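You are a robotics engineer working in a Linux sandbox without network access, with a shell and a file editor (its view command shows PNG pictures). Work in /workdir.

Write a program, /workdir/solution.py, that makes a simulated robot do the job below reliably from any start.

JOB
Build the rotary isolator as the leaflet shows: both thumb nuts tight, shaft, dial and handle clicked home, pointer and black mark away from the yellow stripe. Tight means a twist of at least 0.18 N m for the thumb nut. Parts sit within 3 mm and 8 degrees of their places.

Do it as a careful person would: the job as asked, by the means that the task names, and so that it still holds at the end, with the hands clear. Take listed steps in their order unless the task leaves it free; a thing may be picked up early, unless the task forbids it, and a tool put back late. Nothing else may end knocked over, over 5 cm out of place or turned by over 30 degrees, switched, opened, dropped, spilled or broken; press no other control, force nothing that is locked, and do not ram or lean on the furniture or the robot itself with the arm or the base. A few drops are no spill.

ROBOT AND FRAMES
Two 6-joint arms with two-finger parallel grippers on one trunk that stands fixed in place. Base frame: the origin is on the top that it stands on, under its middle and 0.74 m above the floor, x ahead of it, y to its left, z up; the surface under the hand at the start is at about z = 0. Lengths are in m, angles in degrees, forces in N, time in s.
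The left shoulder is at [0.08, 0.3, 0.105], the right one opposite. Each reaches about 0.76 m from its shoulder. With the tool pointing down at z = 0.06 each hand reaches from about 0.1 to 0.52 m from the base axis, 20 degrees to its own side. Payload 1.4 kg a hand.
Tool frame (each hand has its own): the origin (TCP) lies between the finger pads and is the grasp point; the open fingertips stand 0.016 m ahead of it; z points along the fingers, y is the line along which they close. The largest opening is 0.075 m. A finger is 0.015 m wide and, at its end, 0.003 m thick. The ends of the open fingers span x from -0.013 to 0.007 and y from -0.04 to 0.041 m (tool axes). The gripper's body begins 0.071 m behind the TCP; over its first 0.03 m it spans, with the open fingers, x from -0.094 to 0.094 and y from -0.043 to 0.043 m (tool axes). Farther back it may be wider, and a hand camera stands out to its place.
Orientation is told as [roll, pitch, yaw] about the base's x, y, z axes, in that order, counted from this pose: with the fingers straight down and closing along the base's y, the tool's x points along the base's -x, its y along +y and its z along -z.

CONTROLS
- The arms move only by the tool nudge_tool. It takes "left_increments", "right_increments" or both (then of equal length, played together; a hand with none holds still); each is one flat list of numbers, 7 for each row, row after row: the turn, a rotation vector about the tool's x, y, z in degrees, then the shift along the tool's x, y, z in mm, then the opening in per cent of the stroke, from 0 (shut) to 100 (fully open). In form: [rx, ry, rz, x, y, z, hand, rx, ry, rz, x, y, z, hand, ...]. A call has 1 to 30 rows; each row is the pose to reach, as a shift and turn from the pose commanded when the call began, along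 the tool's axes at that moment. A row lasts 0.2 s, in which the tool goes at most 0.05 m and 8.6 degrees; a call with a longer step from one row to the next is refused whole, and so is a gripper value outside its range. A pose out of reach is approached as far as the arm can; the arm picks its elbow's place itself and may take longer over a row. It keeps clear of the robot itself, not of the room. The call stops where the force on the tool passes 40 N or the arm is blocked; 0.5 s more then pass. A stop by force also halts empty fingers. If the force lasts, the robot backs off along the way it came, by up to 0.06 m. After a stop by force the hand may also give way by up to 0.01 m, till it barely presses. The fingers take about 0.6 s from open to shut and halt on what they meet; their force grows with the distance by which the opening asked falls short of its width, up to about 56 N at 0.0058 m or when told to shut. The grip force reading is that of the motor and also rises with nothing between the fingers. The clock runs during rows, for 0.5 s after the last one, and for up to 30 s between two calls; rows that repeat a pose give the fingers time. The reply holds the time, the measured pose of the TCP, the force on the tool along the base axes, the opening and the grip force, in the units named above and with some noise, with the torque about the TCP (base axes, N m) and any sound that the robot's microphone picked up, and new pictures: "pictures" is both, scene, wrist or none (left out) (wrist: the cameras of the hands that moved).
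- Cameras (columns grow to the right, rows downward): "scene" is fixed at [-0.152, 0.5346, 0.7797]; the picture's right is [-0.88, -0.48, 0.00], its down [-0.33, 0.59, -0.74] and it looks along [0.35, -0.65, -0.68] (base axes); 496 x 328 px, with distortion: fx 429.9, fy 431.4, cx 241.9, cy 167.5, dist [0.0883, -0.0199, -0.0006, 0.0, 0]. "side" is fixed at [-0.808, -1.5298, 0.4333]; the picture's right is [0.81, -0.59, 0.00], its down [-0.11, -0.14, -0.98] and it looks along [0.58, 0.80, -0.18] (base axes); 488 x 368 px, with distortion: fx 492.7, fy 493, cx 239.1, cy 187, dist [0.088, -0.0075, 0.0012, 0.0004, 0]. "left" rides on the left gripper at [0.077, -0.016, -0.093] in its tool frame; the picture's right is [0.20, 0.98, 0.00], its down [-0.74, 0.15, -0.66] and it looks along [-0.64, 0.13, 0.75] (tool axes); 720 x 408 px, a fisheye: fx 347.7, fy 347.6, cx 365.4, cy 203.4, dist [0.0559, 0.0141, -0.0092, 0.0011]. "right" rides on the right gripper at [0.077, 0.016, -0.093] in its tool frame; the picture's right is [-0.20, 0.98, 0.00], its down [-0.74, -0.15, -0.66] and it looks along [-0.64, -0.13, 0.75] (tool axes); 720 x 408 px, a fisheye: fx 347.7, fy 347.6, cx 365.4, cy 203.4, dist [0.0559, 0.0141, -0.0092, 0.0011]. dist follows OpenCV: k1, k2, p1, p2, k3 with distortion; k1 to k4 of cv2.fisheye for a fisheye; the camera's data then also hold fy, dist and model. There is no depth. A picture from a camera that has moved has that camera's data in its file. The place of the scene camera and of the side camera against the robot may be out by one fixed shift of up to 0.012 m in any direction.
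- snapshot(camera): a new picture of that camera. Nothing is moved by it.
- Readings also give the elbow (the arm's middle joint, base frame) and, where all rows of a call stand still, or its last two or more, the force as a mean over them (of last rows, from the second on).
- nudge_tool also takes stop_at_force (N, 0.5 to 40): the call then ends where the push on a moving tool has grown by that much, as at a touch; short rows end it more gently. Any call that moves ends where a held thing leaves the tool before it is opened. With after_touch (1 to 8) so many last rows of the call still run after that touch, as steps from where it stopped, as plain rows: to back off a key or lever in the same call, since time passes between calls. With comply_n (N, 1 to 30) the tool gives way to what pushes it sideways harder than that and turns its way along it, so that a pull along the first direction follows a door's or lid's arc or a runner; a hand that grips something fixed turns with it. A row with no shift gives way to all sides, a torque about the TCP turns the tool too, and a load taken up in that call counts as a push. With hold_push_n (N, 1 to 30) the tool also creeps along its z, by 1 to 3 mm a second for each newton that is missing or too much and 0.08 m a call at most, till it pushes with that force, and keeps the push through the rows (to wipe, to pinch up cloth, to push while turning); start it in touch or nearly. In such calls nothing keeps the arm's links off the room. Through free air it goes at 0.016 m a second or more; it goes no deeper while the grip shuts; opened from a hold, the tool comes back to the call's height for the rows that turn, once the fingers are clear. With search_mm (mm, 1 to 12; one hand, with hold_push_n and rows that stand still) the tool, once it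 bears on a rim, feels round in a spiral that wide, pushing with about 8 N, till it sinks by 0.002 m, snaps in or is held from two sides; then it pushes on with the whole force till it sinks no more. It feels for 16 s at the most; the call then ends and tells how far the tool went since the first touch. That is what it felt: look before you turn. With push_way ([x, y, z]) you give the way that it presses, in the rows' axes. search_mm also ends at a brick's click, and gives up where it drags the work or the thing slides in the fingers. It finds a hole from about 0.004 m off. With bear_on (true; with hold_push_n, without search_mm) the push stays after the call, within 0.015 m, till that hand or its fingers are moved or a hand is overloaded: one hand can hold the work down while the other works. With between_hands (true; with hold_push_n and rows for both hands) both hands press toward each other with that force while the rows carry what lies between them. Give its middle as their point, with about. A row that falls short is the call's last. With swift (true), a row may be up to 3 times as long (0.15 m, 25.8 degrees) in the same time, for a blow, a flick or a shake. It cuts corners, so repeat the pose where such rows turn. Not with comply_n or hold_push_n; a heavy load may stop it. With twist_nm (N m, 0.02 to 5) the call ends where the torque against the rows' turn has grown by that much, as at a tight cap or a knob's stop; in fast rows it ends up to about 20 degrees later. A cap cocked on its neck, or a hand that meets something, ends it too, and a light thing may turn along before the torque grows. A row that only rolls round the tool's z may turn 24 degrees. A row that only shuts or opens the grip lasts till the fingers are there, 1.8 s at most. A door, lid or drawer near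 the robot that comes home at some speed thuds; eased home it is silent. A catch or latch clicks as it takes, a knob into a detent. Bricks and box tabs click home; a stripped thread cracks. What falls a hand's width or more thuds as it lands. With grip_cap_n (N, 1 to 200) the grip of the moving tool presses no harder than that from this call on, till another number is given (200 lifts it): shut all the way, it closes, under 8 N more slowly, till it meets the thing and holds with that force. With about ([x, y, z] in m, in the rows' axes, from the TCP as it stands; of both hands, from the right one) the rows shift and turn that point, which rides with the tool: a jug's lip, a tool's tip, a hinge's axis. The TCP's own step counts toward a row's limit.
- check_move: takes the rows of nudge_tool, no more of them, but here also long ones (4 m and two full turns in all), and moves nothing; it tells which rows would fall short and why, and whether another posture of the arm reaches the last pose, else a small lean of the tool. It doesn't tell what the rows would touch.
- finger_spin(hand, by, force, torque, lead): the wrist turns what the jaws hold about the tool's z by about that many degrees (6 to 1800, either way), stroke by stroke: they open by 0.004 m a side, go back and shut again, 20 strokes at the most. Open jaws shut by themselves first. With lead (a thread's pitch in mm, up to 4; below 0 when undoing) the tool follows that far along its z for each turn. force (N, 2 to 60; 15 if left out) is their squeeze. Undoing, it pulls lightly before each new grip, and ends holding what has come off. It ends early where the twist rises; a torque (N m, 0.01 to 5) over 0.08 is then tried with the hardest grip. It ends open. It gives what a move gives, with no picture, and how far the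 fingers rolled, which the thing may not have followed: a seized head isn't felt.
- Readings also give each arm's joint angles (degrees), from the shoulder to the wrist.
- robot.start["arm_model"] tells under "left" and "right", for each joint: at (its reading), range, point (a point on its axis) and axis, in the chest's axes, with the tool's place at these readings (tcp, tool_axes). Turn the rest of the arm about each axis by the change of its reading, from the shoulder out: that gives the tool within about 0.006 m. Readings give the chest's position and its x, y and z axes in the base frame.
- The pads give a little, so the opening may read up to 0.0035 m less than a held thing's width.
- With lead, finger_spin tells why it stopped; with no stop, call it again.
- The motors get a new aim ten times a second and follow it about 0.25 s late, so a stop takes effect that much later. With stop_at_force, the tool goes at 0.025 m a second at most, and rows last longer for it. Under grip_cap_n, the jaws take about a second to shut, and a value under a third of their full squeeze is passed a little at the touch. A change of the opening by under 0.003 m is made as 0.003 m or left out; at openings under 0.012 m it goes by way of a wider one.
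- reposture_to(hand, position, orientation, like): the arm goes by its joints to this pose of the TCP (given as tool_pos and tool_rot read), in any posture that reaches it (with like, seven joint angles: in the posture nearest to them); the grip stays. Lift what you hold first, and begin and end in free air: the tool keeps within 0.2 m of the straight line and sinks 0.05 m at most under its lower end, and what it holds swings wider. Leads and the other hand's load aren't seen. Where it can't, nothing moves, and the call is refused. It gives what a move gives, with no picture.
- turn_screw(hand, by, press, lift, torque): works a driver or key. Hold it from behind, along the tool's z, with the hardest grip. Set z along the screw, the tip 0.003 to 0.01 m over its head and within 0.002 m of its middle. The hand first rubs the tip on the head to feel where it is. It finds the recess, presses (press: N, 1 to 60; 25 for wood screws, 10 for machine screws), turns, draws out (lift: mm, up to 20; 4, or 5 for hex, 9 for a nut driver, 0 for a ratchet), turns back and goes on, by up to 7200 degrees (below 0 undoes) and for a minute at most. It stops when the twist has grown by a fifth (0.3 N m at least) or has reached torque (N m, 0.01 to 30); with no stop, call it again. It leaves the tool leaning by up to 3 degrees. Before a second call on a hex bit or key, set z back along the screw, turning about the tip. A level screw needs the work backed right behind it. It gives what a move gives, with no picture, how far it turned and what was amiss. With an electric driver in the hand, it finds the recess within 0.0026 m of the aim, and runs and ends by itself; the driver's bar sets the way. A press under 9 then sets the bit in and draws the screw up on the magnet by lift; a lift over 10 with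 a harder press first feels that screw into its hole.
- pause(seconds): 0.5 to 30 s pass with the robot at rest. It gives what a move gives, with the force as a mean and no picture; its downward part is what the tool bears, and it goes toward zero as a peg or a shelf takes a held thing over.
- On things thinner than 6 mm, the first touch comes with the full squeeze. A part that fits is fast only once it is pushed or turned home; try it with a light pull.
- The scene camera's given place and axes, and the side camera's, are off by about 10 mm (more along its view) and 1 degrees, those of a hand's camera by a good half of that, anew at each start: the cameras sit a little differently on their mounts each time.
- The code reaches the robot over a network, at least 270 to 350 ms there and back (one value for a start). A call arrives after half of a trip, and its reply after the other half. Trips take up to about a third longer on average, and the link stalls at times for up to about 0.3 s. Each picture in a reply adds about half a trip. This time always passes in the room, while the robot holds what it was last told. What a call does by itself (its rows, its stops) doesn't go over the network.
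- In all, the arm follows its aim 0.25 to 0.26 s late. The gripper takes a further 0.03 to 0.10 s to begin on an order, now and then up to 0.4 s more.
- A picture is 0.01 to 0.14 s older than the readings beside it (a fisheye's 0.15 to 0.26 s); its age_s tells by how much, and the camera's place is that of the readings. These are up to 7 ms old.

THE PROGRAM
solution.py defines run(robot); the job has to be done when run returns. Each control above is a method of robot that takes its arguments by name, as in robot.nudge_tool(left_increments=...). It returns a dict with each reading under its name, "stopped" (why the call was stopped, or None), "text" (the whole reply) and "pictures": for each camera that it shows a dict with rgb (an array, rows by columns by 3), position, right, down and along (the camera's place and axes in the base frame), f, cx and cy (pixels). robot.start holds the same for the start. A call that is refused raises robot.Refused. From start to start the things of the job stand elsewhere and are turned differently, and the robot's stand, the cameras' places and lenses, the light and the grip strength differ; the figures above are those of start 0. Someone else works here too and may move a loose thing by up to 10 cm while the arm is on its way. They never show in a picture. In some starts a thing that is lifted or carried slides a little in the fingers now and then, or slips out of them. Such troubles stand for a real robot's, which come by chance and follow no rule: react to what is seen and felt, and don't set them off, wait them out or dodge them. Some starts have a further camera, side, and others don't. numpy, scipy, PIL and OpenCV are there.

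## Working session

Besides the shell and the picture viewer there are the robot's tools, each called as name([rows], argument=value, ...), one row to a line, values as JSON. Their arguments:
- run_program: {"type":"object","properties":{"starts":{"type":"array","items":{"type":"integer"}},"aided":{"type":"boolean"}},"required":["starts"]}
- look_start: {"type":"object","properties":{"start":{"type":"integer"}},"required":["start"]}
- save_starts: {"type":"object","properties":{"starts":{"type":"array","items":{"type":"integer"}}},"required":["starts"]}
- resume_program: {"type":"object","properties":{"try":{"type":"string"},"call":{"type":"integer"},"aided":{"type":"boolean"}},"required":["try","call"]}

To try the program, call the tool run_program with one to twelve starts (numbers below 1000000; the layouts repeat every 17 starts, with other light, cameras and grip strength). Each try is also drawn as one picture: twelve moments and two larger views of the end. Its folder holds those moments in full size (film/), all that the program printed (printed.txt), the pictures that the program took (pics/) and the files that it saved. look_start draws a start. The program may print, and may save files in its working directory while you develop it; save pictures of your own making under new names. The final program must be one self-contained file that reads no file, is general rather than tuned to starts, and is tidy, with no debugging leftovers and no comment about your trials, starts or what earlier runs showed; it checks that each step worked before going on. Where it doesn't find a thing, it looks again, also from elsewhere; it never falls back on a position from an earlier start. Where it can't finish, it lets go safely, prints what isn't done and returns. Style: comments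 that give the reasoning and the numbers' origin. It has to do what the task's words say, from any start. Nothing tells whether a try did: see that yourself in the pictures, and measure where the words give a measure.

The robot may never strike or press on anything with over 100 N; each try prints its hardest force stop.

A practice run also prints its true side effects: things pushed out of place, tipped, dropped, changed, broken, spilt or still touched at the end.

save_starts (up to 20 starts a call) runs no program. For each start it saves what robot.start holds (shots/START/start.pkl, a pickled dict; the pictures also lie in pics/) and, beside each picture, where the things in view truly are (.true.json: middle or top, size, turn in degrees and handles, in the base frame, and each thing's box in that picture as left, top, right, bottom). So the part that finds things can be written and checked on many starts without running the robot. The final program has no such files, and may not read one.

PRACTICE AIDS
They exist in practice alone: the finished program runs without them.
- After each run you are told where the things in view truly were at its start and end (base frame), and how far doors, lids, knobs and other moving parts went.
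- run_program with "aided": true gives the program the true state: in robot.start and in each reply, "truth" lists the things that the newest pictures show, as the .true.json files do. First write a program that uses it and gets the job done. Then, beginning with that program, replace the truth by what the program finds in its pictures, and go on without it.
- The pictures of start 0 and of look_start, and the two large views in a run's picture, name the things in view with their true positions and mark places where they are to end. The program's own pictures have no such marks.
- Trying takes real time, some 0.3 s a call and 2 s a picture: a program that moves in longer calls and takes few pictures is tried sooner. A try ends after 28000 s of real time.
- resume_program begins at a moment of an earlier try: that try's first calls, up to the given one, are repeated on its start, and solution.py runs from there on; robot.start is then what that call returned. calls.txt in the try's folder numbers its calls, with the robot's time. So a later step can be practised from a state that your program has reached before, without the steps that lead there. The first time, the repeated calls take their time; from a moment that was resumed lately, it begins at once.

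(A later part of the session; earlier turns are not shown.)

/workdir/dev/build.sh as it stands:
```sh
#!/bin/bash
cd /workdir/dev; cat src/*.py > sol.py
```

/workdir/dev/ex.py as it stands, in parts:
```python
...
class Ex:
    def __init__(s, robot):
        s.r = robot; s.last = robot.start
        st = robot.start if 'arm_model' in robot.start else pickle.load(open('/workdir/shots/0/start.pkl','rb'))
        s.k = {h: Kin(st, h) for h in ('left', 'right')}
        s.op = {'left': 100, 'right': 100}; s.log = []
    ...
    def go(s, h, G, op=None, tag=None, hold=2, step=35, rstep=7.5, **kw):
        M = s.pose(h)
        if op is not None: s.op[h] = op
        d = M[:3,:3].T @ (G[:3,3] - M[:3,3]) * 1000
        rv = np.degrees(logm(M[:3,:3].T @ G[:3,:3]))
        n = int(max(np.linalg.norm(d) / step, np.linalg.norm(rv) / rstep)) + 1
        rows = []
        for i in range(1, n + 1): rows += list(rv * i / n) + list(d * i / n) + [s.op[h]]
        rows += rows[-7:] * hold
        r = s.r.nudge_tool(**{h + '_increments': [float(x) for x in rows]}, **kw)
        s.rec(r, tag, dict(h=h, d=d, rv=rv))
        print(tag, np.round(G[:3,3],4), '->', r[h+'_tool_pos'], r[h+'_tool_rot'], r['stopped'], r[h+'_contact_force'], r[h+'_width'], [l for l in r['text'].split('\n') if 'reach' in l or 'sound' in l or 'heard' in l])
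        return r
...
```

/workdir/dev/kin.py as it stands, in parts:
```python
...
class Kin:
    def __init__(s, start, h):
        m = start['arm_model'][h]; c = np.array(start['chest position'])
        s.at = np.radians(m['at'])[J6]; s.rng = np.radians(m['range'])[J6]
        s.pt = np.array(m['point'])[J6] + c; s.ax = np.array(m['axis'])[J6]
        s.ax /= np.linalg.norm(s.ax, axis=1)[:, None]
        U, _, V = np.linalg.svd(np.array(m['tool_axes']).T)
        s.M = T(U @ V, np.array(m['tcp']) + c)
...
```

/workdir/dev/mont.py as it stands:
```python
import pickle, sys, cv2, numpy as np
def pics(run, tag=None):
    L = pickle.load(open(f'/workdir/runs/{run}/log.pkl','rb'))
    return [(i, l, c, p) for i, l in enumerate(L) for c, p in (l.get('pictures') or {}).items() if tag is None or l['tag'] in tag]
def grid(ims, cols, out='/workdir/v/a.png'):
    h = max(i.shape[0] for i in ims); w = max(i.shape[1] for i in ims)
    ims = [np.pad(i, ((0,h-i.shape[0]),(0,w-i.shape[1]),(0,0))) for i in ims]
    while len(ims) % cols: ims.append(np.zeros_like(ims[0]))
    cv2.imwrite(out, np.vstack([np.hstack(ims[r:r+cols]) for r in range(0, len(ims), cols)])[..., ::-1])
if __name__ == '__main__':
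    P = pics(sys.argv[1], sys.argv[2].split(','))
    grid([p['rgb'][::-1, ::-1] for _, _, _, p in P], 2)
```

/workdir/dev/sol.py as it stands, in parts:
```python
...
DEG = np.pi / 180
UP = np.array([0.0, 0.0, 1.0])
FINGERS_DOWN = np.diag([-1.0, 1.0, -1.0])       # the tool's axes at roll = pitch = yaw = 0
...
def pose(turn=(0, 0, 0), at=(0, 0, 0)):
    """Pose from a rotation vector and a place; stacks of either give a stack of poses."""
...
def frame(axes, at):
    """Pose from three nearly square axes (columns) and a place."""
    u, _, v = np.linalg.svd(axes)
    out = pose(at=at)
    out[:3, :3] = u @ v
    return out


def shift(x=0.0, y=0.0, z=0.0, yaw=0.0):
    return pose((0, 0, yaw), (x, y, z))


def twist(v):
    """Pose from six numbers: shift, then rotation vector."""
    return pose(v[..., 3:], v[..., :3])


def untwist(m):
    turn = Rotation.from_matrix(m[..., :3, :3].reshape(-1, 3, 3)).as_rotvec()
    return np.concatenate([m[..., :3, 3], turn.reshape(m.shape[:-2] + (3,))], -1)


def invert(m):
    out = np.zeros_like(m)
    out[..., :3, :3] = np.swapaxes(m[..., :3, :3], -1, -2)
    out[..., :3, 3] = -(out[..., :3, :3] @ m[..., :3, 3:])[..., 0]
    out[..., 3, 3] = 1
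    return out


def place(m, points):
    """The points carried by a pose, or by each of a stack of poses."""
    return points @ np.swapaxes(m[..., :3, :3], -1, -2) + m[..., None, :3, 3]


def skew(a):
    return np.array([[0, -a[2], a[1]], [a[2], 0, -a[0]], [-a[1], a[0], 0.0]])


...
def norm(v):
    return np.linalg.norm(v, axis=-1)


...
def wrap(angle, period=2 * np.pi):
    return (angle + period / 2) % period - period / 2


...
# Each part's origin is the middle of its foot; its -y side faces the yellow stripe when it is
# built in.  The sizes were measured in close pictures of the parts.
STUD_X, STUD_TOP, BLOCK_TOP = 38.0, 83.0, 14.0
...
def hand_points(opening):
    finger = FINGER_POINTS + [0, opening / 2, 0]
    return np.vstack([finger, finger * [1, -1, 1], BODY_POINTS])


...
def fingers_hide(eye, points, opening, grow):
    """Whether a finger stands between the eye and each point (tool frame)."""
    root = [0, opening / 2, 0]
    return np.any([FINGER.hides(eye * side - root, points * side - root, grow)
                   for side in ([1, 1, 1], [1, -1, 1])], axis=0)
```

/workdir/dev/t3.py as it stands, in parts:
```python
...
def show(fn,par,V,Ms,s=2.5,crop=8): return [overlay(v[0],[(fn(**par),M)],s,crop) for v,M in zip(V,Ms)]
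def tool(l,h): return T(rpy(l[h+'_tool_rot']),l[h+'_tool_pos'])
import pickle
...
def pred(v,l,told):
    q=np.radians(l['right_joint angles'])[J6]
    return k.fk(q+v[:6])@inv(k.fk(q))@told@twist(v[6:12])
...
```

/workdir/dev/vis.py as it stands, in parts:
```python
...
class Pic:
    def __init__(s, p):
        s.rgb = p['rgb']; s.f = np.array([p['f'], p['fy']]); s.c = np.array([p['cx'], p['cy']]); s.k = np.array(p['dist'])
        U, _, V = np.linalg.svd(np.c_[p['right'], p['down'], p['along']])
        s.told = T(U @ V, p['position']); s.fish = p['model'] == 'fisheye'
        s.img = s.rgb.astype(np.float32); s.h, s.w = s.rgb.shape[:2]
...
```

```bash
cd /workdir/dev/src; cat > c_arm.py <<'E'


# --------------------------------------------------------------------------- arms

JOINTS = [0, 1, 3, 4, 5, 6]                     # the third of the seven readings is no joint
ROW_MM, ROW_TURN = 36.0, 7.5 * DEG              # a row may take 50 mm and 8.6 degrees
JOINT_MARGIN = 2.5 * DEG


class Arm:
    """One arm: its kinematics, what has been learnt of their errors, and its calls.

    `q` always means joint angles as the motors read them.  The true joints differ from them by
    offsets and by sag under gravity; `rest` is what that model leaves over near the present
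    posture, and `mount` is the true place of the camera on the hand."""

    def __init__(self, robot, side):
        self.robot, self.side = robot, side
        start, model = robot.start, robot.start["arm_model"][side]
        chest = frame(np.array(start["chest axes"]).T, np.array(start["chest position"]) * 1000)
        self.home = np.array(model["at"])[JOINTS] * DEG
        self.low, self.high = (np.array(model["range"])[JOINTS] * DEG + [JOINT_MARGIN, -JOINT_MARGIN]).T
        self.pivots = place(chest, np.array(model["point"])[JOINTS] * 1000)
        self.axes = np.array(model["axis"])[JOINTS] @ chest[:3, :3].T
        self.axes /= norm(self.axes)[:, None]
        self.home_tool = chest @ frame(np.array(model["tool_axes"]).T, np.array(model["tcp"]) * 1000)
        self.shoulder = self.pivots[0] * [1, 1, 0]
        self.errors, self.rest = np.zeros(10), pose()
        self.command, self.held = 100.0, None
        self.note(start)
        camera = start["pictures"][side]
        axes = np.c_[camera["right"], camera["down"], camera["along"]]
        self.mount = invert(self.read) @ frame(axes, np.array(camera["position"]) * 1000)
        self.q_looked = self.q

    # ---- kinematics; all of it takes stacks of postures

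    def chain(self, q):
        """Tool pose, joint pivots and joint axes at these angles."""
        angle = np.asarray(q) - self.home
        m = np.broadcast_to(np.eye(4), angle.shape[:-1] + (4, 4))
        pivots, axes = [], []
        for i, (pivot, axis) in enumerate(zip(self.pivots, self.axes)):
            pivots.append(m[..., :3, :3] @ pivot + m[..., :3, 3])
            axes.append(m[..., :3, :3] @ axis)
            k = np.zeros((4, 4))
            k[:3, :3], k[:3, 3] = skew(axis), np.cross(pivot, axis)
            a = angle[..., i, None, None]
            m = m @ (np.eye(4) + np.sin(a) * k + (1 - np.cos(a)) * (k @ k))
        return m @ self.home_tool, np.stack(pivots, -2), np.stack(axes, -2)

    def loads(self, q):
        """Rough gravity torques (N m) on joints 2 to 5, for links of 0.7 to 1.3 kg."""
        tool, pivots, axes = self.chain(q)
        weights = [((pivots[..., 1, :] + pivots[..., 2, :]) / 2, 0.013, 1),
                   ((pivots[..., 2, :] + pivots[..., 3, :]) / 2, 0.010, 2),
                   (pivots[..., 4, :], 0.007, 3), ((pivots[..., 5, :] + tool[..., :3, 3]) / 2, 0.007, 5)]
        return np.stack([sum(w * (np.cross(UP, c - pivots[..., j, :]) * axes[..., j, :]).sum(-1)
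                             for c, w, link in weights if link >= j) for j in range(1, 5)], -1)

    def true_joints(self, q):
        out = q + self.errors[:6]
        out[..., 1:5] += self.errors[6:] * self.loads(q)
        return out

    def tool_at(self, q):
        return self.chain(self.true_joints(q))[0] @ self.rest

    def sensitivity(self):
        """How the true tool pose (a twist in its own frame) depends on `errors`."""
        tool, pivots, axes = self.chain(self.true_joints(self.q))
        rates = np.c_[np.cross(axes, tool[:3, 3] - pivots) @ tool[:3, :3], axes @ tool[:3, :3]].T
        return np.c_[rates, rates[:, 1:5] * self.loads(self.q)]

    def descend_on(self, goals, q, rounds, low=-np.inf, high=np.inf, turn_weight=200.0):
        """Damped Newton steps on the plain chain; returns the angles and what is still missing."""
        weight = np.r_[1, 1, 1, [turn_weight] * 3]
        for _ in range(rounds):
            tool, pivots, axes = self.chain(q)
            miss = untwist(goals @ invert(tool))
            miss[..., :3] = goals[..., :3, 3] - tool[..., :3, 3]
            miss *= weight
            if np.abs(miss).max() < 0.02:
                break
            rates = np.concatenate([np.cross(axes, tool[..., None, :3, 3] - pivots), axes], -1) * weight
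            pull = (rates @ miss[..., None])[..., 0]
            rates = rates * ~((q <= low) & (pull < 0) | (q >= high) & (pull > 0))[..., None]
            normal = rates @ np.swapaxes(rates, -1, -2) + 10 * np.eye(6)
            step = np.linalg.solve(normal, rates @ miss[..., None])[..., 0]
            q = np.clip(q + step * np.minimum(1, 0.5 / (np.abs(step).max(-1, keepdims=True) + 1e-9)), low, high)
        return q, norm(miss)

    def solve(self, goals, seed=None, turn_weight=200.0):
        """Angles that bring the true tool to the goals, and whether they get there."""
        goals = goals @ invert(self.rest)
        if seed is None:
            wrist = place(goals, np.array([[-43.0, 0, -150]]))[..., 0, :] - self.shoulder
            q = np.broadcast_to(self.home, goals.shape[:-2] + (6,)).copy()
            q[..., 0] = np.arctan2(wrist[..., 1], wrist[..., 0])
            q[..., 5] = wrap(q[..., 0] - np.arctan2(-goals[..., 0, 1], goals[..., 1, 1]))
            q = self.descend_on(goals, q, 8)[0]
        else:
            q = np.broadcast_to(seed, goals.shape[:-2] + (6,))
        for rounds in (6, 3):
            off = self.true_joints(q) - q
            q, miss = self.descend_on(goals, np.clip(q, self.low, self.high) + off, rounds,
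                                      self.low + off, self.high + off, turn_weight)
            q = q - off
        return q, miss < 0.5

    @property
    def tool(self):
        return self.tool_at(self.q)

    # ---- calls

    def note(self, reply):
        """Take over the readings of a reply."""
        def get(name):
            return np.array(reply[f"{self.side}_{name}"], float)

        turn = Rotation.from_euler("xyz", get("tool_rot"), degrees=True).as_matrix()
        self.read = frame(turn @ FINGERS_DOWN, get("tool_pos") * 1000)
        # The pose is told more finely than the angles, so these are refined to match it.
        self.q = self.descend_on(self.read, get("joint angles")[JOINTS] * DEG, 4)[0]
        self.aim = self.read
        self.opening, self.force = float(get("width")) * 1000, get("contact_force")
        self.reply = reply

    def rows(self, poses):
        steps = untwist(invert(self.aim) @ poses)
        return np.c_[steps[:, 3:] / DEG, steps[:, :3], np.full(len(steps), self.command)]

    def play(self, path, still=0, picture=False, pressing=False, **options):
        """Run through the postures, a row each, then stand for `still` rows.  Returns whether
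        all rows ran.  Rows count from the pose last commanded, which is taken to be the one
        measured: that works off friction and sag.  Only while `pressing` do the two differ."""
        poses = self.chain(np.vstack([path] + [path[-1:]] * still))[0]
        while len(poses):
            # Rotation vectors stretch as they grow, so a call turns by 90 degrees at most.
            far = norm(self.rows(poses)[:30, :3]) > 90
            count = max(1, far.argmax()) if far.any() else len(far)
            now, poses = poses[:count], poses[count:]
            arguments = {f"{self.side}_increments": self.rows(now).round(3).ravel().tolist(), **options}
            if picture and not len(poses):
                arguments["pictures"] = "wrist"
            self.note(self.robot.nudge_tool(**arguments))
            if self.reply["stopped"]:
                return False
            if pressing or len(poses):
                self.aim = now[-1]
        return True

    def between(self, a, b, pace=1.0):
        """Postures from a (left out) to b, evenly spaced and no more than a row apart."""
        fine = self.chain(np.linspace(a, b, 9))[0]
        steps = untwist(invert(fine[:-1]) @ fine[1:])
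        rows = 8 * max(norm(steps[:, :3]).max() / ROW_MM, norm(steps[:, 3:]).max() / ROW_TURN) / pace
        return np.linspace(a, b, int(rows) + 2)[1:]

    def line(self, goal, step):
        """Postures on the straight way of the true tool to the goal, or None if out of reach."""
        tool = self.tool
        way = untwist(invert(tool) @ goal)
        count = int(max(norm(way[:3]) / step, norm(way[3:]) / ROW_TURN)) + 1
        path, reached = self.solve(tool @ twist(np.linspace(0 * way, way, count + 1)[1:]), self.q)
        return path if reached.all() else None
E
cd ..; ./build.sh; python3 - <<'E'
import time,pickle
from sol import *
np.set_printoptions(linewidth=200,suppress=True,precision=3)
class R: start=pickle.load(open('../shots/0/start.pkl','rb'))
a=Arm(R,'right'); print(a.q/DEG,a.mount,a.loads(a.q))
a.errors=np.r_[np.array([-.6,-2.9,5.9,-5.4,-3.9,3])*DEG,.003,.003,.003,.003]
rng=np.random.default_rng(0); q=rng.uniform(a.low,a.high,(20000,6)); t=time.time(); G=a.tool_at(q); print(time.time()-t)
k=(G[:,2,2]<-.7)&(G[:,2,3]>0)&(G[:,2,3]<250)&(norm(G[:,:2,3]-a.shoulder[:2])>100)&(q[:,1]>-1); G=G[k];q=q[k]
t=time.time(); q2,ok=a.solve(G); print(len(G),time.time()-t,ok.mean(),np.abs(untwist(invert(G)@a.tool_at(q2)))[ok].max(0)); print((q[~ok]/DEG)[:8].round())
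t=time.time(); p=a.line(a.tool@shift(0,0,50),5); print(time.time()-t,len(p))
S=a.sensitivity(); e0=a.errors.copy();W=a.tool
for j in range(10):
    a.errors=e0+1e-5*np.eye(10)[j]; print(np.abs(untwist(invert(W)@a.tool)/1e-5-S[:,j]).max().round(3),end=' ')
E
```

```text
[ 0.189 24.941 72.687 81.965 89.502  0.691] [[ -0.204  -0.738  -0.643  77.19 ]
 [  0.979  -0.154  -0.134  16.637]
 [  0.     -0.657   0.754 -93.4  ]
 [  0.      0.      0.      1.   ]] [8.296 4.9   0.134 0.008]
0.07625126838684082
486 0.03287100791931152 1.0 [0.011 0.014 0.009 0.    0.    0.   ]
[]
0.007493495941162109 11
0.002 0.002 0.001 0.001 0.001 0.0 0.108 0.028 0.0 0.0 
```

```bash
cd /workdir/dev/src; cat > d_picture.py <<'E'


# --------------------------------------------------------------------------- pictures

class Lens:
    """OpenCV's fisheye model of a hand camera."""

    def __init__(self, data):
        self.focal, self.centre = np.array([data["f"], data["fy"]]), np.array([data["cx"], data["cy"]])
        self.k, self.size = np.array(data["dist"]), np.array(data["rgb"].shape[1::-1])

    def stretch(self, angle):
        a2, k = angle * angle, self.k
        return 1 + a2 * (k[0] + a2 * (k[1] + a2 * (k[2] + a2 * k[3])))

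    def project(self, points):
        radius = np.hypot(points[..., 0], points[..., 1]) + 1e-9
        angle = np.minimum(np.arctan2(radius, points[..., 2]), 1.5)
        return points[..., :2] * (angle * self.stretch(angle) / radius)[..., None] * self.focal + self.centre

    def rays(self, pixels):
        flat = (np.asarray(pixels, float) - self.centre) / self.focal
        angle = radius = norm(flat) + 1e-9
        for _ in range(6):
            angle = radius / self.stretch(angle)
        return np.concatenate([flat * (np.sin(angle) / radius)[..., None], np.cos(angle)[..., None]], -1)

    def shows(self, pixels, border=3):
        return ((pixels > border) & (pixels < self.size - 1 - border)).all(-1)
E
cd ..; ./build.sh; cat > ../solution.py <<'E'
import sys, pickle; sys.path.insert(0, '/workdir/dev')
from sol import *
class Rec:
    def __init__(s, r): s.r = r; s.start = r.start; s.Refused = r.Refused; s.log = [('start', {}, r.start)]
    def __getattr__(s, n):
        def f(**kw):
            o = getattr(s.r, n)(**kw); s.log.append((n, kw, o)); return o
        return f
def run(robot):
    R = Rec(robot); A = {h: Arm(R, h) for h in ('left', 'right')}
    rng = np.random.default_rng(0)
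    lens = Lens(robot.start['pictures']['right'])
    cells = np.array([(x, y, 0.) for x in range(-20, 620, 40) for y in range(-700, 460, 40)])
    cells = cells[np.minimum(norm(cells - A['left'].shoulder), norm(cells - A['right'].shoulder)) < 570]
    seen = np.zeros(len(cells))
    for h, n in (('right', 6), ('left', 3)):
        a = A[h]; o = A['left' if h == 'right' else 'right']; s = 1 if h == 'right' else -1
        park = o.home.copy(); park[0] = s * 70 * DEG; park[1:4] = np.array([0, 85, 70]) * DEG
        mid = park.copy(); mid[0] = o.q[0]
        o.play(np.vstack([o.between(o.q, mid), o.between(mid, park)]))
        q = rng.uniform(np.array([-110, -50, 40, -20, 30, -115]) * DEG, np.array([110, 50, 150, 85, 150, 115]) * DEG, (20000, 6))
        W = a.tool_at(q); C = W @ a.mount; P = place(W, hand_points(75)[::5])
        r = norm(P[..., :2] - a.shoulder[:2])
        k = (C[:, 2, 2] < -0.72) & (P[..., 2].min(1) > 150) & (C[:, 2, 3] < 380) & (r.max(1) < 400) & (r.min(1) > 90) & (norm(P[..., :2]).min(1) > 90) & (P[..., 0].max(1) < 420)
        q, W, C = q[k][:1500], W[k][:1500], C[k][:1500]
        X = place(invert(C), cells); d = norm(X)
        vis = lens.shows(lens.project(X), 25) & (d < 460) & (C[:, 2:3, 3] / d > 0.62)
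        vis &= ~fingers_hide(a.mount[:3, 3], place(invert(W), cells).reshape(-1, 3), 75, 3).reshape(vis.shape)
        for i in range(n):
            sc = (vis * 0.15 ** seen).sum(1) - 8 * norm(q - a.q)
            for j in np.argsort(-sc)[:40]:
                path = a.between(a.q, q[j])
                if place(a.tool_at(path), hand_points(75))[..., 2].min() < min(135, place(a.tool, hand_points(75))[:, 2].min() - 1): continue
                t = R.check_move(**{h + '_increments': a.rows(a.chain(path[:30])[0]).round(3).ravel().tolist()})
                print(h, i, (q[j] / DEG).round(), sc[j].round(), {k: v for k, v in t.items() if k != 'pictures'} if i < 2 else t['text'][:150])
                if 'short' in t['text'] and 'no ' not in t['text'].lower(): continue
                a.play(path, still=2, picture=True); seen += vis[j]; break
    print((seen > 0).mean())
    pickle.dump(R.log, open('log.pkl', 'wb'))
E
```

```text
(no output)
```

run_program(starts=[1], aided=true)

```text
start 1: the program ran to its end; ended at 43 s after 23 calls; force stops 0; side effects: none; picture: runs/006_start1/film.png
truly, at the start (base frame, m): contact deck middle [0.194, 0.112, 0.008], turned -102.0 degrees; contact bridge middle [0.158, -0.168, 0.005], turned -44.0 degrees; switch cam middle [0.169, -0.092, 0.006], turned -11.0 degrees; contact deck middle [-0.006, -0.199, 0.008], turned 61.0 degrees; contact bridge middle [0.349, -0.411, 0.005], turned -92.0 degrees; switch cam middle [0.358, -0.302, 0.006], turned -78.0 degrees; contact deck middle [0.075, 0.069, 0.008], turned -65.0 degrees; contact bridge middle [0.246, -0.303, 0.005], turned -87.0 degrees; switch cam middle [0.479, -0.467, 0.006], turned -140.0 degrees; end plate middle [0.23, -0.034, 0.007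], turned -15.0 degrees; square shaft middle [0.185, -0.245, 0.047], turned -10.0 degrees; thumb nut middle [0.534, -0.313, 0.007], turned 93.0 degrees; thumb nut middle [0.584, -0.367, 0.007], turned -135.0 degrees; dial plate middle [0.439, -0.259, 0.012], turned -12.0 degrees; switch handle middle [0.445, -0.593, 0.015], turned -141.0 degrees; isolator base middle [0.315, -0.18, 0.042], turned -45.0 degrees
truly, at the end (base frame, m): contact deck middle [0.194, 0.112, 0.008], turned -102.0 degrees; contact bridge middle [0.158, -0.168, 0.005], turned -44.0 degrees; switch cam middle [0.169, -0.092, 0.006], turned -11.0 degrees; contact deck middle [-0.006, -0.199, 0.008], turned 61.0 degrees; contact bridge middle [0.349, -0.411, 0.005], turned -92.0 degrees; switch cam middle [0.358, -0.302, 0.006], turned -78.0 degrees; contact deck middle [0.075, 0.069, 0.008], turned -65.0 degrees; contact bridge middle [0.246, -0.303, 0.005], turned -87.0 degrees; switch cam middle [0.479, -0.467, 0.006], turned -140.0 degrees; end plate middle [0.23, -0.034, 0.007], turned -15.0 degrees; square shaft middle [0.185, -0.245, 0.047], turned -10.0 degrees; thumb nut middle [0.534, -0.313, 0.007], turned 93.0 degrees; thumb nut middle [0.584, -0.367, 0.007], turned -135.0 degrees; dial plate middle [0.439, -0.259, 0.012], turned -12.0 degrees; switch handle middle [0.445, -0.593, 0.015], turned -141.0 degrees; leaflet middle [0.565, -0.025, 0.133], turned -36.0 degrees
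left 1 [-42.   1. 102.  68.  48.  56.] 27.0 {'stopped': None, 'text': 'every row is in reach', 'every row is in reach': '', 'truth': [{'name': 'contact deck', 'centre': [0.194, 0.112, 0.008], 'size': [0.094, 0.056, 0.016], 'yaw': -102.0, 'tilt': 0, 'foot_top_z': [0.0, 0.016]}, {'name': 'contact bridge', 'centre': [0.158, -0.168, 0.005], 'size': [0.036, 0.009, 0.01], 'yaw': -44.0, 'tilt': 0, 'foot_top_z': [0.0, 0.01]}, {'name': 'switch cam', 'centre': [0.169, -0.092, 0.006], 'size': [0.019, 0.026, 0.011], 'yaw': -11.0, 'tilt': 0, 'foot_top_z': [0.0, 0.011]}, {'name': 'contact deck', 'centre': [-0.006, -0.199, 0.008], 'size': [0.094, 0.056, 0.016], 'yaw': 61.0, 'tilt': 0, 'foot_top_z': [0.0, 0.016]}, {'name': 'contact bridge', 'centre': [0.349, -0.411, 0.005], 'size': [0.036, 0.009, 0.01], 'yaw': -92.0, 'tilt': 0, 'foot_top_z': [0.0, 0.01]}, {'name': 'switch cam', 'centre': [0.358, -0.302, 0.006], 'size': [0.019, 0.026, 0.011], 'yaw': -78.0, 'tilt': 0, 'foot_top_z': [0.0, 0.011]}, {'name': 'contact deck', 'centre': [0.075, 0.069, 0.008], 'size': [0.094, 0.056, 0.016], 'yaw': -65.0, 'tilt': 0, 'foot_top_z': [0.0, 0.016]}, {'name': 'contact bridge', 'centre': [0.246, -0.303, 0.005], 'size': [0.036, 0.009, 0.01], 'yaw': -87.0, 'tilt': 0, 'foot_top_z': [0.0, 0.01]}, {'name': 'switch cam', 'centre': [0.479, -0.467, 0.006], 'size': [0.019, 0.026, 0.011], 'yaw': -140.0, 'tilt': 0, 'foot_top_z': [0.0, 0.011]}, {'name': 'end plate', 'centre': [0.23, -0.034, 0.007], 'size': [0.094, 0.056, 0.013], 'yaw': -15.0, 'tilt': 0, 'foot_top_z': [0.0, 0.013]}, {'name': 'square shaft', 'centre': [0.185, -0.245, 0.047], 'size': [0.026, 0.02, 0.094], 'yaw': -10.0, 'tilt': 0, 'foot_top_z': [0.0, 0.094]}, {'name': 'thumb nut', 'centre': [0.534, -0.313, 0.007], 'size': [0.026, 0.026, 0.013], 'yaw':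 93.0, 'tilt': 0, 'foot_top_z': [0.0, 0.013]}, {'name': 'thumb nut', 'centre': [0.584, -0.367, 0.007], 'size': [0.026, 0.026, 0.013], 'yaw': -135.0, 'tilt': 0, 'foot_top_z': [0.0, 0.013]}, {'name': 'dial plate', 'centre': [0.439, -0.259, 0.012], 'size': [0.056, 0.056, 0.024], 'yaw': -12.0, 'tilt': 0, 'foot_top_z': [0.0, 0.024]}, {'name': 'switch handle', 'centre': [0.445, -0.593, 0.015], 'size': [0.038, 0.039, 0.029], 'yaw': -141.0, 'tilt': 0, 'foot_top_z': [0.0, 0.029]}, {'name': 'leaflet', 'centre': [0.565, -0.025, 0.133], 'size': [0.42, 0.193, 0.265], 'yaw': -36.0, 'tilt': 0, 'foot_top_z': [0.0, 0.265]}]}
left 2 [-17.  -9. 113.  73.  43.  48.] 10.0 every row is in reach
0.917960088691796
```

```bash
cd /workdir/dev; cut -c1-90 ../runs/006_start1/printed.txt; ls ../runs/006_start1/pics | tail -4; python3 - <<'E'
import pickle
from mont import grid
L=pickle.load(open('../runs/006_start1/log.pkl','rb'))
ims=[p['rgb'][::-1,::-1] for n,kw,o in L[1:] for c,p in (o.get('pictures') or {}).items()]
grid(ims[:8],2)
E
```

```text
right 0 [  8.  -8. 104.  77.  45.  68.] 90.0 {'stopped': None, 'text': 'every row is in re
right 1 [-61.  -6. 101.  58.  54.  85.] 75.0 {'stopped': None, 'text': 'every row is in re
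right 2 [-100.  -29.  117.   75.   54.   65.] 45.0 every row is in reach
right 3 [  4. -13. 122.  38.  36.  80.] 29.0 every row is in reach
right 4 [ 34. -37. 128.  65.  47.  98.] 18.0 every row is in reach
right 5 [-27. -27. 127.  45.  49.  99.] 12.0 every row is in reach
left 0 [-35.  -6. 113.  84.  43.  51.] 58.0 {'stopped': None, 'text': 'every row is in rea
left 1 [-42.   1. 102.  68.  48.  56.] 27.0 {'stopped': None, 'text': 'every row is in rea
left 2 [-17.  -9. 113.  73.  43.  48.] 10.0 every row is in reach
0.917960088691796
027_left.json
027_left.png
029_left.json
029_left.png
```

View /workdir/v/a.png

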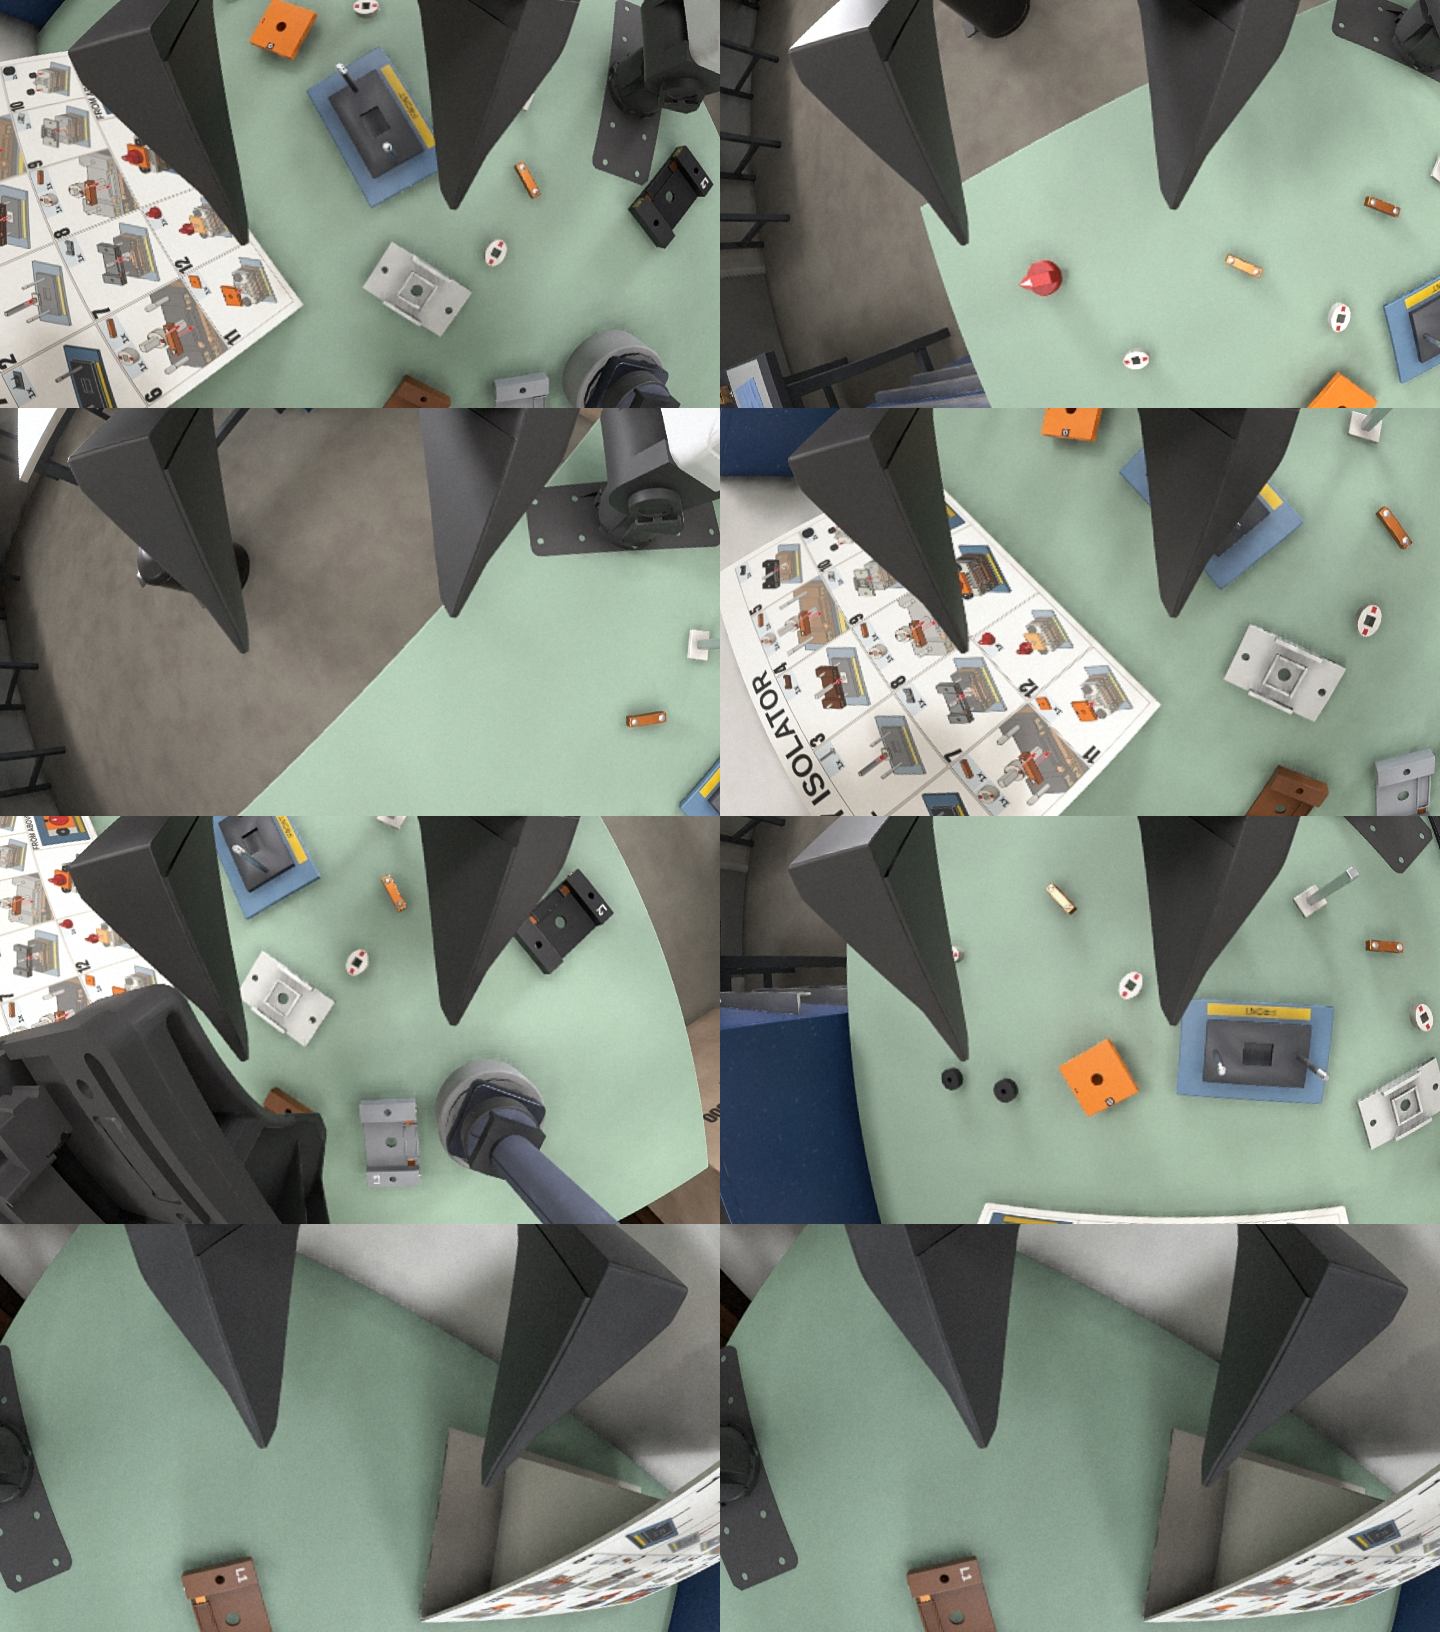

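```bash
cd /workdir/dev; python3 - <<'E'
import pickle
L=pickle.load(open('../runs/006_start1/log.pkl','rb'))
for n,kw,o in L[1:]:
    if n=='nudge_tool':
        k=[a for a in kw if 'incr' in a][0]
        print(k[:5],len(kw[k])//7,o['stopped'],o['left_joint angles'],o['right_joint angles'],[l for l in o['text'].split('\n') if not l.startswith(('left_','right_','chest','clock','right j','left j'))])
E
cat ../runs/006_start1/calls.txt | wc -l
```

```text
left_ 14 None [69.7, 0.1, 0.0, 85.0, 70.3, 89.3, 12.0] [0.2, 24.8, 0.0, 72.9, 81.9, 89.7, 0.6] []
right 12 None [69.8, 0.0, 0.0, 85.3, 70.3, 89.2, 11.9] [8.5, -7.3, 0.0, 103.9, 77.2, 45.1, 67.6] []
right 16 None [69.9, 0.0, 0.0, 85.2, 70.3, 89.2, 11.9] [-61.7, -6.5, 0.0, 101.4, 58.9, 53.3, 83.9] []
right 8 None [69.9, 0.0, 0.0, 85.2, 70.3, 89.2, 11.9] [-99.3, -29.3, 0.0, 116.6, 74.6, 54.0, 66.7] []
right 13 None [69.9, 0.0, 0.0, 85.1, 70.3, 89.2, 11.9] [-15.8, -16.3, 0.0, 122.0, 45.2, 39.7, 77.4] []
right 5 None [69.9, 0.0, 0.0, 85.1, 70.3, 89.2, 11.9] [3.7, -12.7, 0.0, 122.7, 37.9, 36.1, 80.1] []
right 9 None [69.9, 0.0, 0.0, 85.1, 70.3, 89.2, 11.9] [34.0, -37.3, 0.0, 126.9, 64.9, 46.0, 98.0] []
right 12 None [69.9, 0.0, 0.0, 85.1, 70.3, 89.2, 11.9] [-28.0, -27.1, 0.0, 126.9, 46.1, 48.8, 97.5] []
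right 12 None [69.9, 0.0, 0.0, 85.1, 70.3, 89.2, 11.9] [-27.6, -3.5, 0.0, 90.2, 65.6, 83.6, 16.7] []
right 9 None [69.9, 0.0, 0.0, 85.1, 70.2, 89.2, 11.9] [-69.5, 0.2, 0.0, 84.2, 69.5, 90.0, 1.6] []
left_ 13 None [8.5, -3.2, 0.0, 101.1, 77.6, 63.2, 34.1] [-69.6, 0.2, 0.0, 84.1, 69.7, 89.8, 1.6] []
left_ 11 stopped in row 6 (left hand): the arm was blocked; the commanded pose is now the measured one [-7.8, -4.1, 0.0, 105.4, 80.2, 55.2, 40.7] [-69.6, 0.2, 0.0, 84.1, 69.7, 89.8, 1.6] ['the left forearm leant on something, up to 20 N', 'stops so far: 1', 'stopped in row 6 (left hand): the arm was blocked; the commanded pose is now the measured one']
left_ 9 stopped in row 3 (left hand): the arm was blocked; the commanded pose is now the measured one [-8.6, -4.0, 0.0, 105.0, 81.6, 55.1, 40.8] [-69.6, 0.2, 0.0, 84.1, 69.7, 89.8, 1.6] ['the left forearm leant on something, up to 28 N', 'stops so far: 2', 'stopped in row 3 (left hand): the arm was blocked; the commanded pose is now the measured one']
left_ 5 stopped in row 3 (left hand): the arm was blocked; the commanded pose is now the measured one [-10.5, -5.8, 0.0, 107.6, 80.3, 52.6, 42.4] [-69.6, 0.2, 0.0, 84.1, 69.7, 89.8, 1.6] ['the left forearm leant on something, up to 15 N', 'stops so far: 3', 'stopped in row 3 (left hand): the arm was blocked; the commanded pose is now the measured one']
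23
```

```bash
cd /workdir/dev; ls ../runs/006_start1/film; python3 - <<'E'
import pickle,glob,cv2
from mont import grid
from sol import *
np.set_printoptions(linewidth=200,suppress=True,precision=0)
f=sorted(glob.glob('../runs/006_start1/film/*'))
ims=[cv2.imread(x)[...,::-1] for x in (f[5],f[6],f[10],f[11])]; print(ims[0].shape)
grid(ims,2)
L=pickle.load(open('../runs/006_start1/log.pkl','rb'))
class R: start=L[0][2]
for h,q in (('left',[-7.8,-4.1,105.4,80.2,55.2,40.7]),('right',[34,-37.3,126.9,64.9,46,98])):
    a=Arm(R,h);t,p,_=a.chain(np.array(q)*DEG);print(h,p.tolist(),t[:3,3],(t@a.mount)[:3,3])
E
```

```text
00_0s.png
01_7s.png
02_7s.png
03_15s.png
04_20s.png
05_20s.png
06_27s.png
07_27s.png
08_33s.png
09_39s.png
10_39s.png
11_43s.png
(400, 640, 3)
left [[60.0, 300.1, 64.1], [79.76191359240008, 302.8123368460634, 105.0], [61.12622687875577, 300.1919939558027, 368.3967634270557], [310.7741998428843, 334.3908121494173, 379.2097384599438], [347.92993068551596, 339.5336347519828, 304.2620030623452], [310.8859142009413, 314.08290486806254, 276.2657320416128]] [289. 212. 186.] [243. 208. 300.]
right [[60.0, -299.9, 64.1], [76.56992657741088, -288.69966370061985, 105.0], [-56.070062094006495, -378.1826836042333, 315.02419516373766], [146.65821120940512, -241.44805161879762, 376.78249516644735], [202.63651477852113, -203.64644673180047, 326.9432716824159], [168.5214939024837, -197.1720607714394, 287.0542045453693]] [128. -77. 232.] [ 112. -102.  351.]
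```

View /workdir/v/a.png

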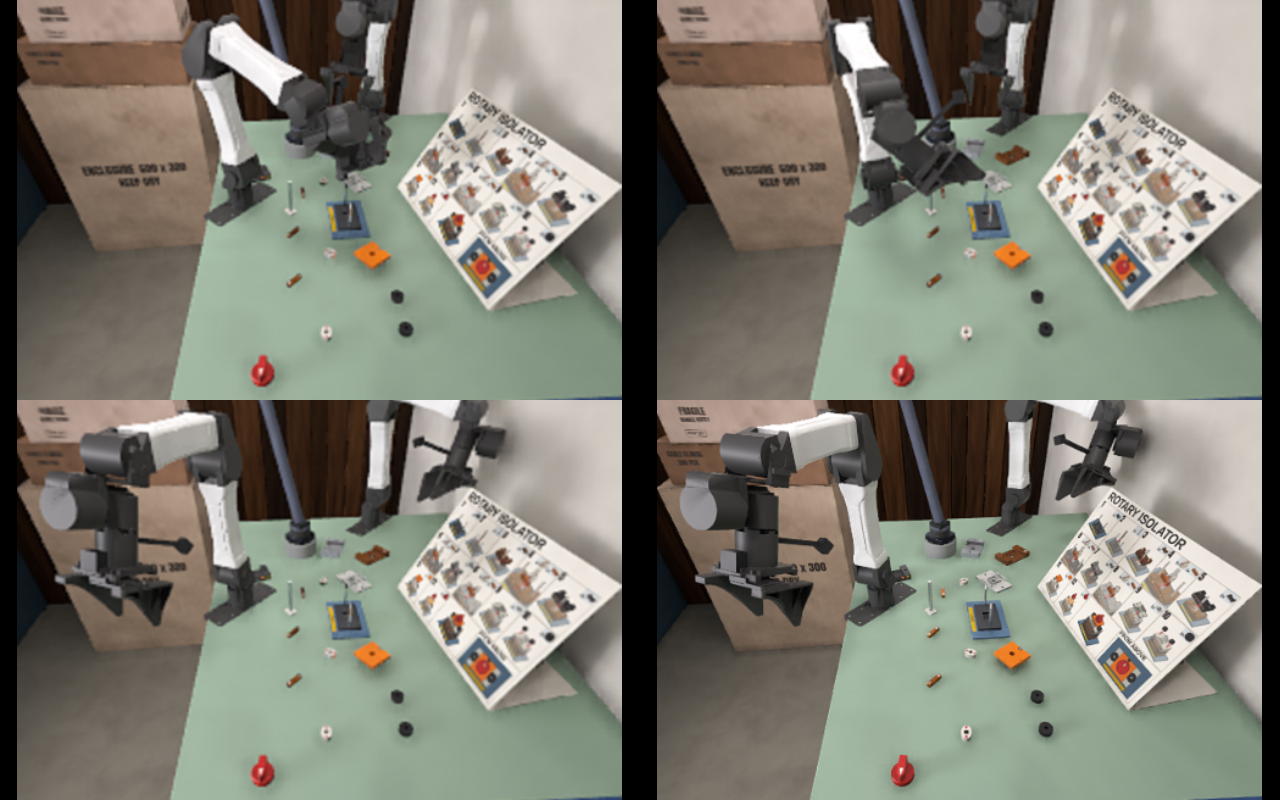

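```bash
cd /workdir/dev; python3 - <<'E'
import pickle,glob,cv2
from mont import grid
from vis import *
np.set_printoptions(linewidth=200,suppress=True)
ims=[]
for i in range(17):
    s=pickle.load(open(f'../shots/{i}/start.pkl','rb'))
    print(i,s['left_tool_pos'],s['left_joint angles'],s['right_tool_pos'],np.round(s['pictures']['scene']['position'],2), list(s['pictures']))
    ims.append(cv2.resize(s['pictures']['scene']['rgb'],(330,220),interpolation=cv2.INTER_AREA))
    cv2.putText(ims[-1],str(i),(5,20),0,.7,(255,255,0),2)
print(s['arm_model']['left'])
grid(ims[1:],4)
E
```

```text
0 [0.3994, 0.2968, 0.1322] [0.2, 24.8, 0.0, 72.5, 82.2, 89.5, 0.8] [0.3997, -0.2969, 0.1309] [-0.15  0.53  0.78] ['scene', 'right', 'left', 'side']
1 [0.3891, 0.2183, 0.1303] [12.2, 24.4, 0.0, 73.6, 81.5, 89.4, 11.6] [0.3991, -0.2972, 0.1306] [ 0.75 -0.83  0.65] ['scene', 'right', 'left', 'side']
2 [0.3998, 0.2964, 0.1307] [0.3, 24.8, 0.0, 72.8, 81.9, 89.5, 0.6] [0.3996, -0.2976, 0.1305] [-0.27  0.48  0.67] ['scene', 'right', 'left', 'side']
3 [0.3969, 0.2972, 0.1311] [0.3, 24.8, 0.0, 72.9, 82.5, 89.7, 0.7] [0.1766, -0.5295, 0.1308] [-0.04  0.39  0.92] ['scene', 'right', 'left', 'side']
4 [0.3992, 0.2964, 0.1307] [0.2, 24.7, 0.0, 73.0, 81.8, 89.4, 0.7] [0.3997, -0.2966, 0.1309] [-0.2   0.54  0.67] ['scene', 'right', 'left', 'side']
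5 [0.3997, 0.2968, 0.1313] [0.2, 24.7, 0.0, 73.0, 81.8, 89.5, 0.8] [0.4, -0.2973, 0.131] [0.14 0.5  0.92] ['scene', 'right', 'left', 'side']
6 [0.3999, 0.2963, 0.1189] [0.3, 24.6, 0.0, 75.8, 79.1, 89.5, 0.6] [0.3997, -0.2967, 0.131] [-0.04  0.55  0.72] ['scene', 'right', 'left', 'side']
7 [0.4, 0.2965, 0.1293] [0.2, 24.7, 0.0, 73.3, 81.4, 89.5, 0.7] [0.3998, -0.2966, 0.131] [ 0.48 -1.16  0.89] ['scene', 'right', 'left', 'side']
8 [0.3993, 0.2966, 0.1301] [0.2, 24.8, 0.0, 73.1, 81.7, 89.5, 0.7] [0.3995, -0.2972, 0.1306] [-0.25  0.23  0.86] ['scene', 'right', 'left', 'side']
9 [0.397, 0.2967, 0.1317] [0.2, 24.8, 0.0, 72.8, 82.5, 89.5, 0.7] [0.3999, -0.2969, 0.1306] [-0.25  0.44  0.7 ] ['scene', 'right', 'left', 'side']
10 [0.3996, 0.2963, 0.1305] [0.2, 24.8, 0.0, 73.0, 81.8, 89.5, 0.7] [0.3994, -0.2969, 0.1306] [-0.27  0.45  0.8 ] ['scene', 'right', 'left', 'side']
11 [0.3998, 0.2964, 0.1304] [0.3, 24.8, 0.0, 72.9, 81.8, 89.4, 0.6] [0.3995, -0.2967, 0.1305] [-0.28  0.46  0.72] ['scene', 'right', 'left', 'side']
12 [0.3891, 0.2185, 0.1216] [12.2, 24.3, 0.0, 75.8, 79.5, 89.5, 11.7] [0.3994, -0.2969, 0.1307] [0.13 0.35 0.9 ] ['scene', 'right', 'left', 'side']
13 [0.3995, 0.2966, 0.1239] [0.2, 24.7, 0.0, 74.5, 80.3, 89.5, 0.8] [0.3992, -0.2968, 0.1308] [0.37 0.4  0.9 ] ['scene', 'right', 'left', 'side']
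14 [0.3996, 0.2961, 0.1144] [0.3, 24.5, 0.0, 77.1, 77.9, 89.4, 0.7] [0.3997, -0.2966, 0.1308] [-0.25  0.25  0.88] ['scene', 'right', 'left', 'side']
15 [0.3993, 0.2968, 0.1303] [0.2, 24.9, 0.0, 72.9, 81.8, 89.5, 0.7] [0.3996, -0.2965, 0.1304] [-0.15  0.73  1.17] ['scene', 'right', 'left', 'side']
16 [0.3998, 0.2964, 0.1122] [0.3, 24.6, 0.0, 77.4, 77.5, 89.6, 0.8] [0.3991, -0.2966, 0.1311] [-0.16  0.55  0.71] ['scene', 'right', 'left', 'side']
{'at': [0.27, 24.56, 0.0, 77.43, 77.54, 89.55, 0.78], 'range': [[-148.0, 173.0], [-88.0, 118.0], [0.0, 0.0], [2.0, 175.0], [-88.0, 88.0], [2.0, 178.0], [-118.0, 118.0]], 'point': [[0.06, 0.3, -0.0409], [0.08, 0.2999, 0.0], [0.08, 0.2999, 0.0], [0.1897, 0.2994, 0.2402], [0.4418, 0.2982, 0.248], [0.4819, 0.298, 0.1743], [0.4427, 0.298, 0.1387]], 'axis': [[0.0, 0.0, -1.0], [0.0046, 1.0, 0.0], [0.0, 0.0, 0.0], [0.0046, 1.0, 0.0], [0.0046, 1.0, 0.0], [1.0, -0.0046, 0.0082], [-0.0082, 0.0079, 0.9999]], 'slides': [False, False, False, False, False, False, False], 'tcp': [0.3998, 0.2965, 0.0073], 'tool_axes': [[-0.9999, -0.0089, -0.0081], [-0.0089, 0.9999, -0.008], [0.0082, -0.0079, -0.9999]]}
```

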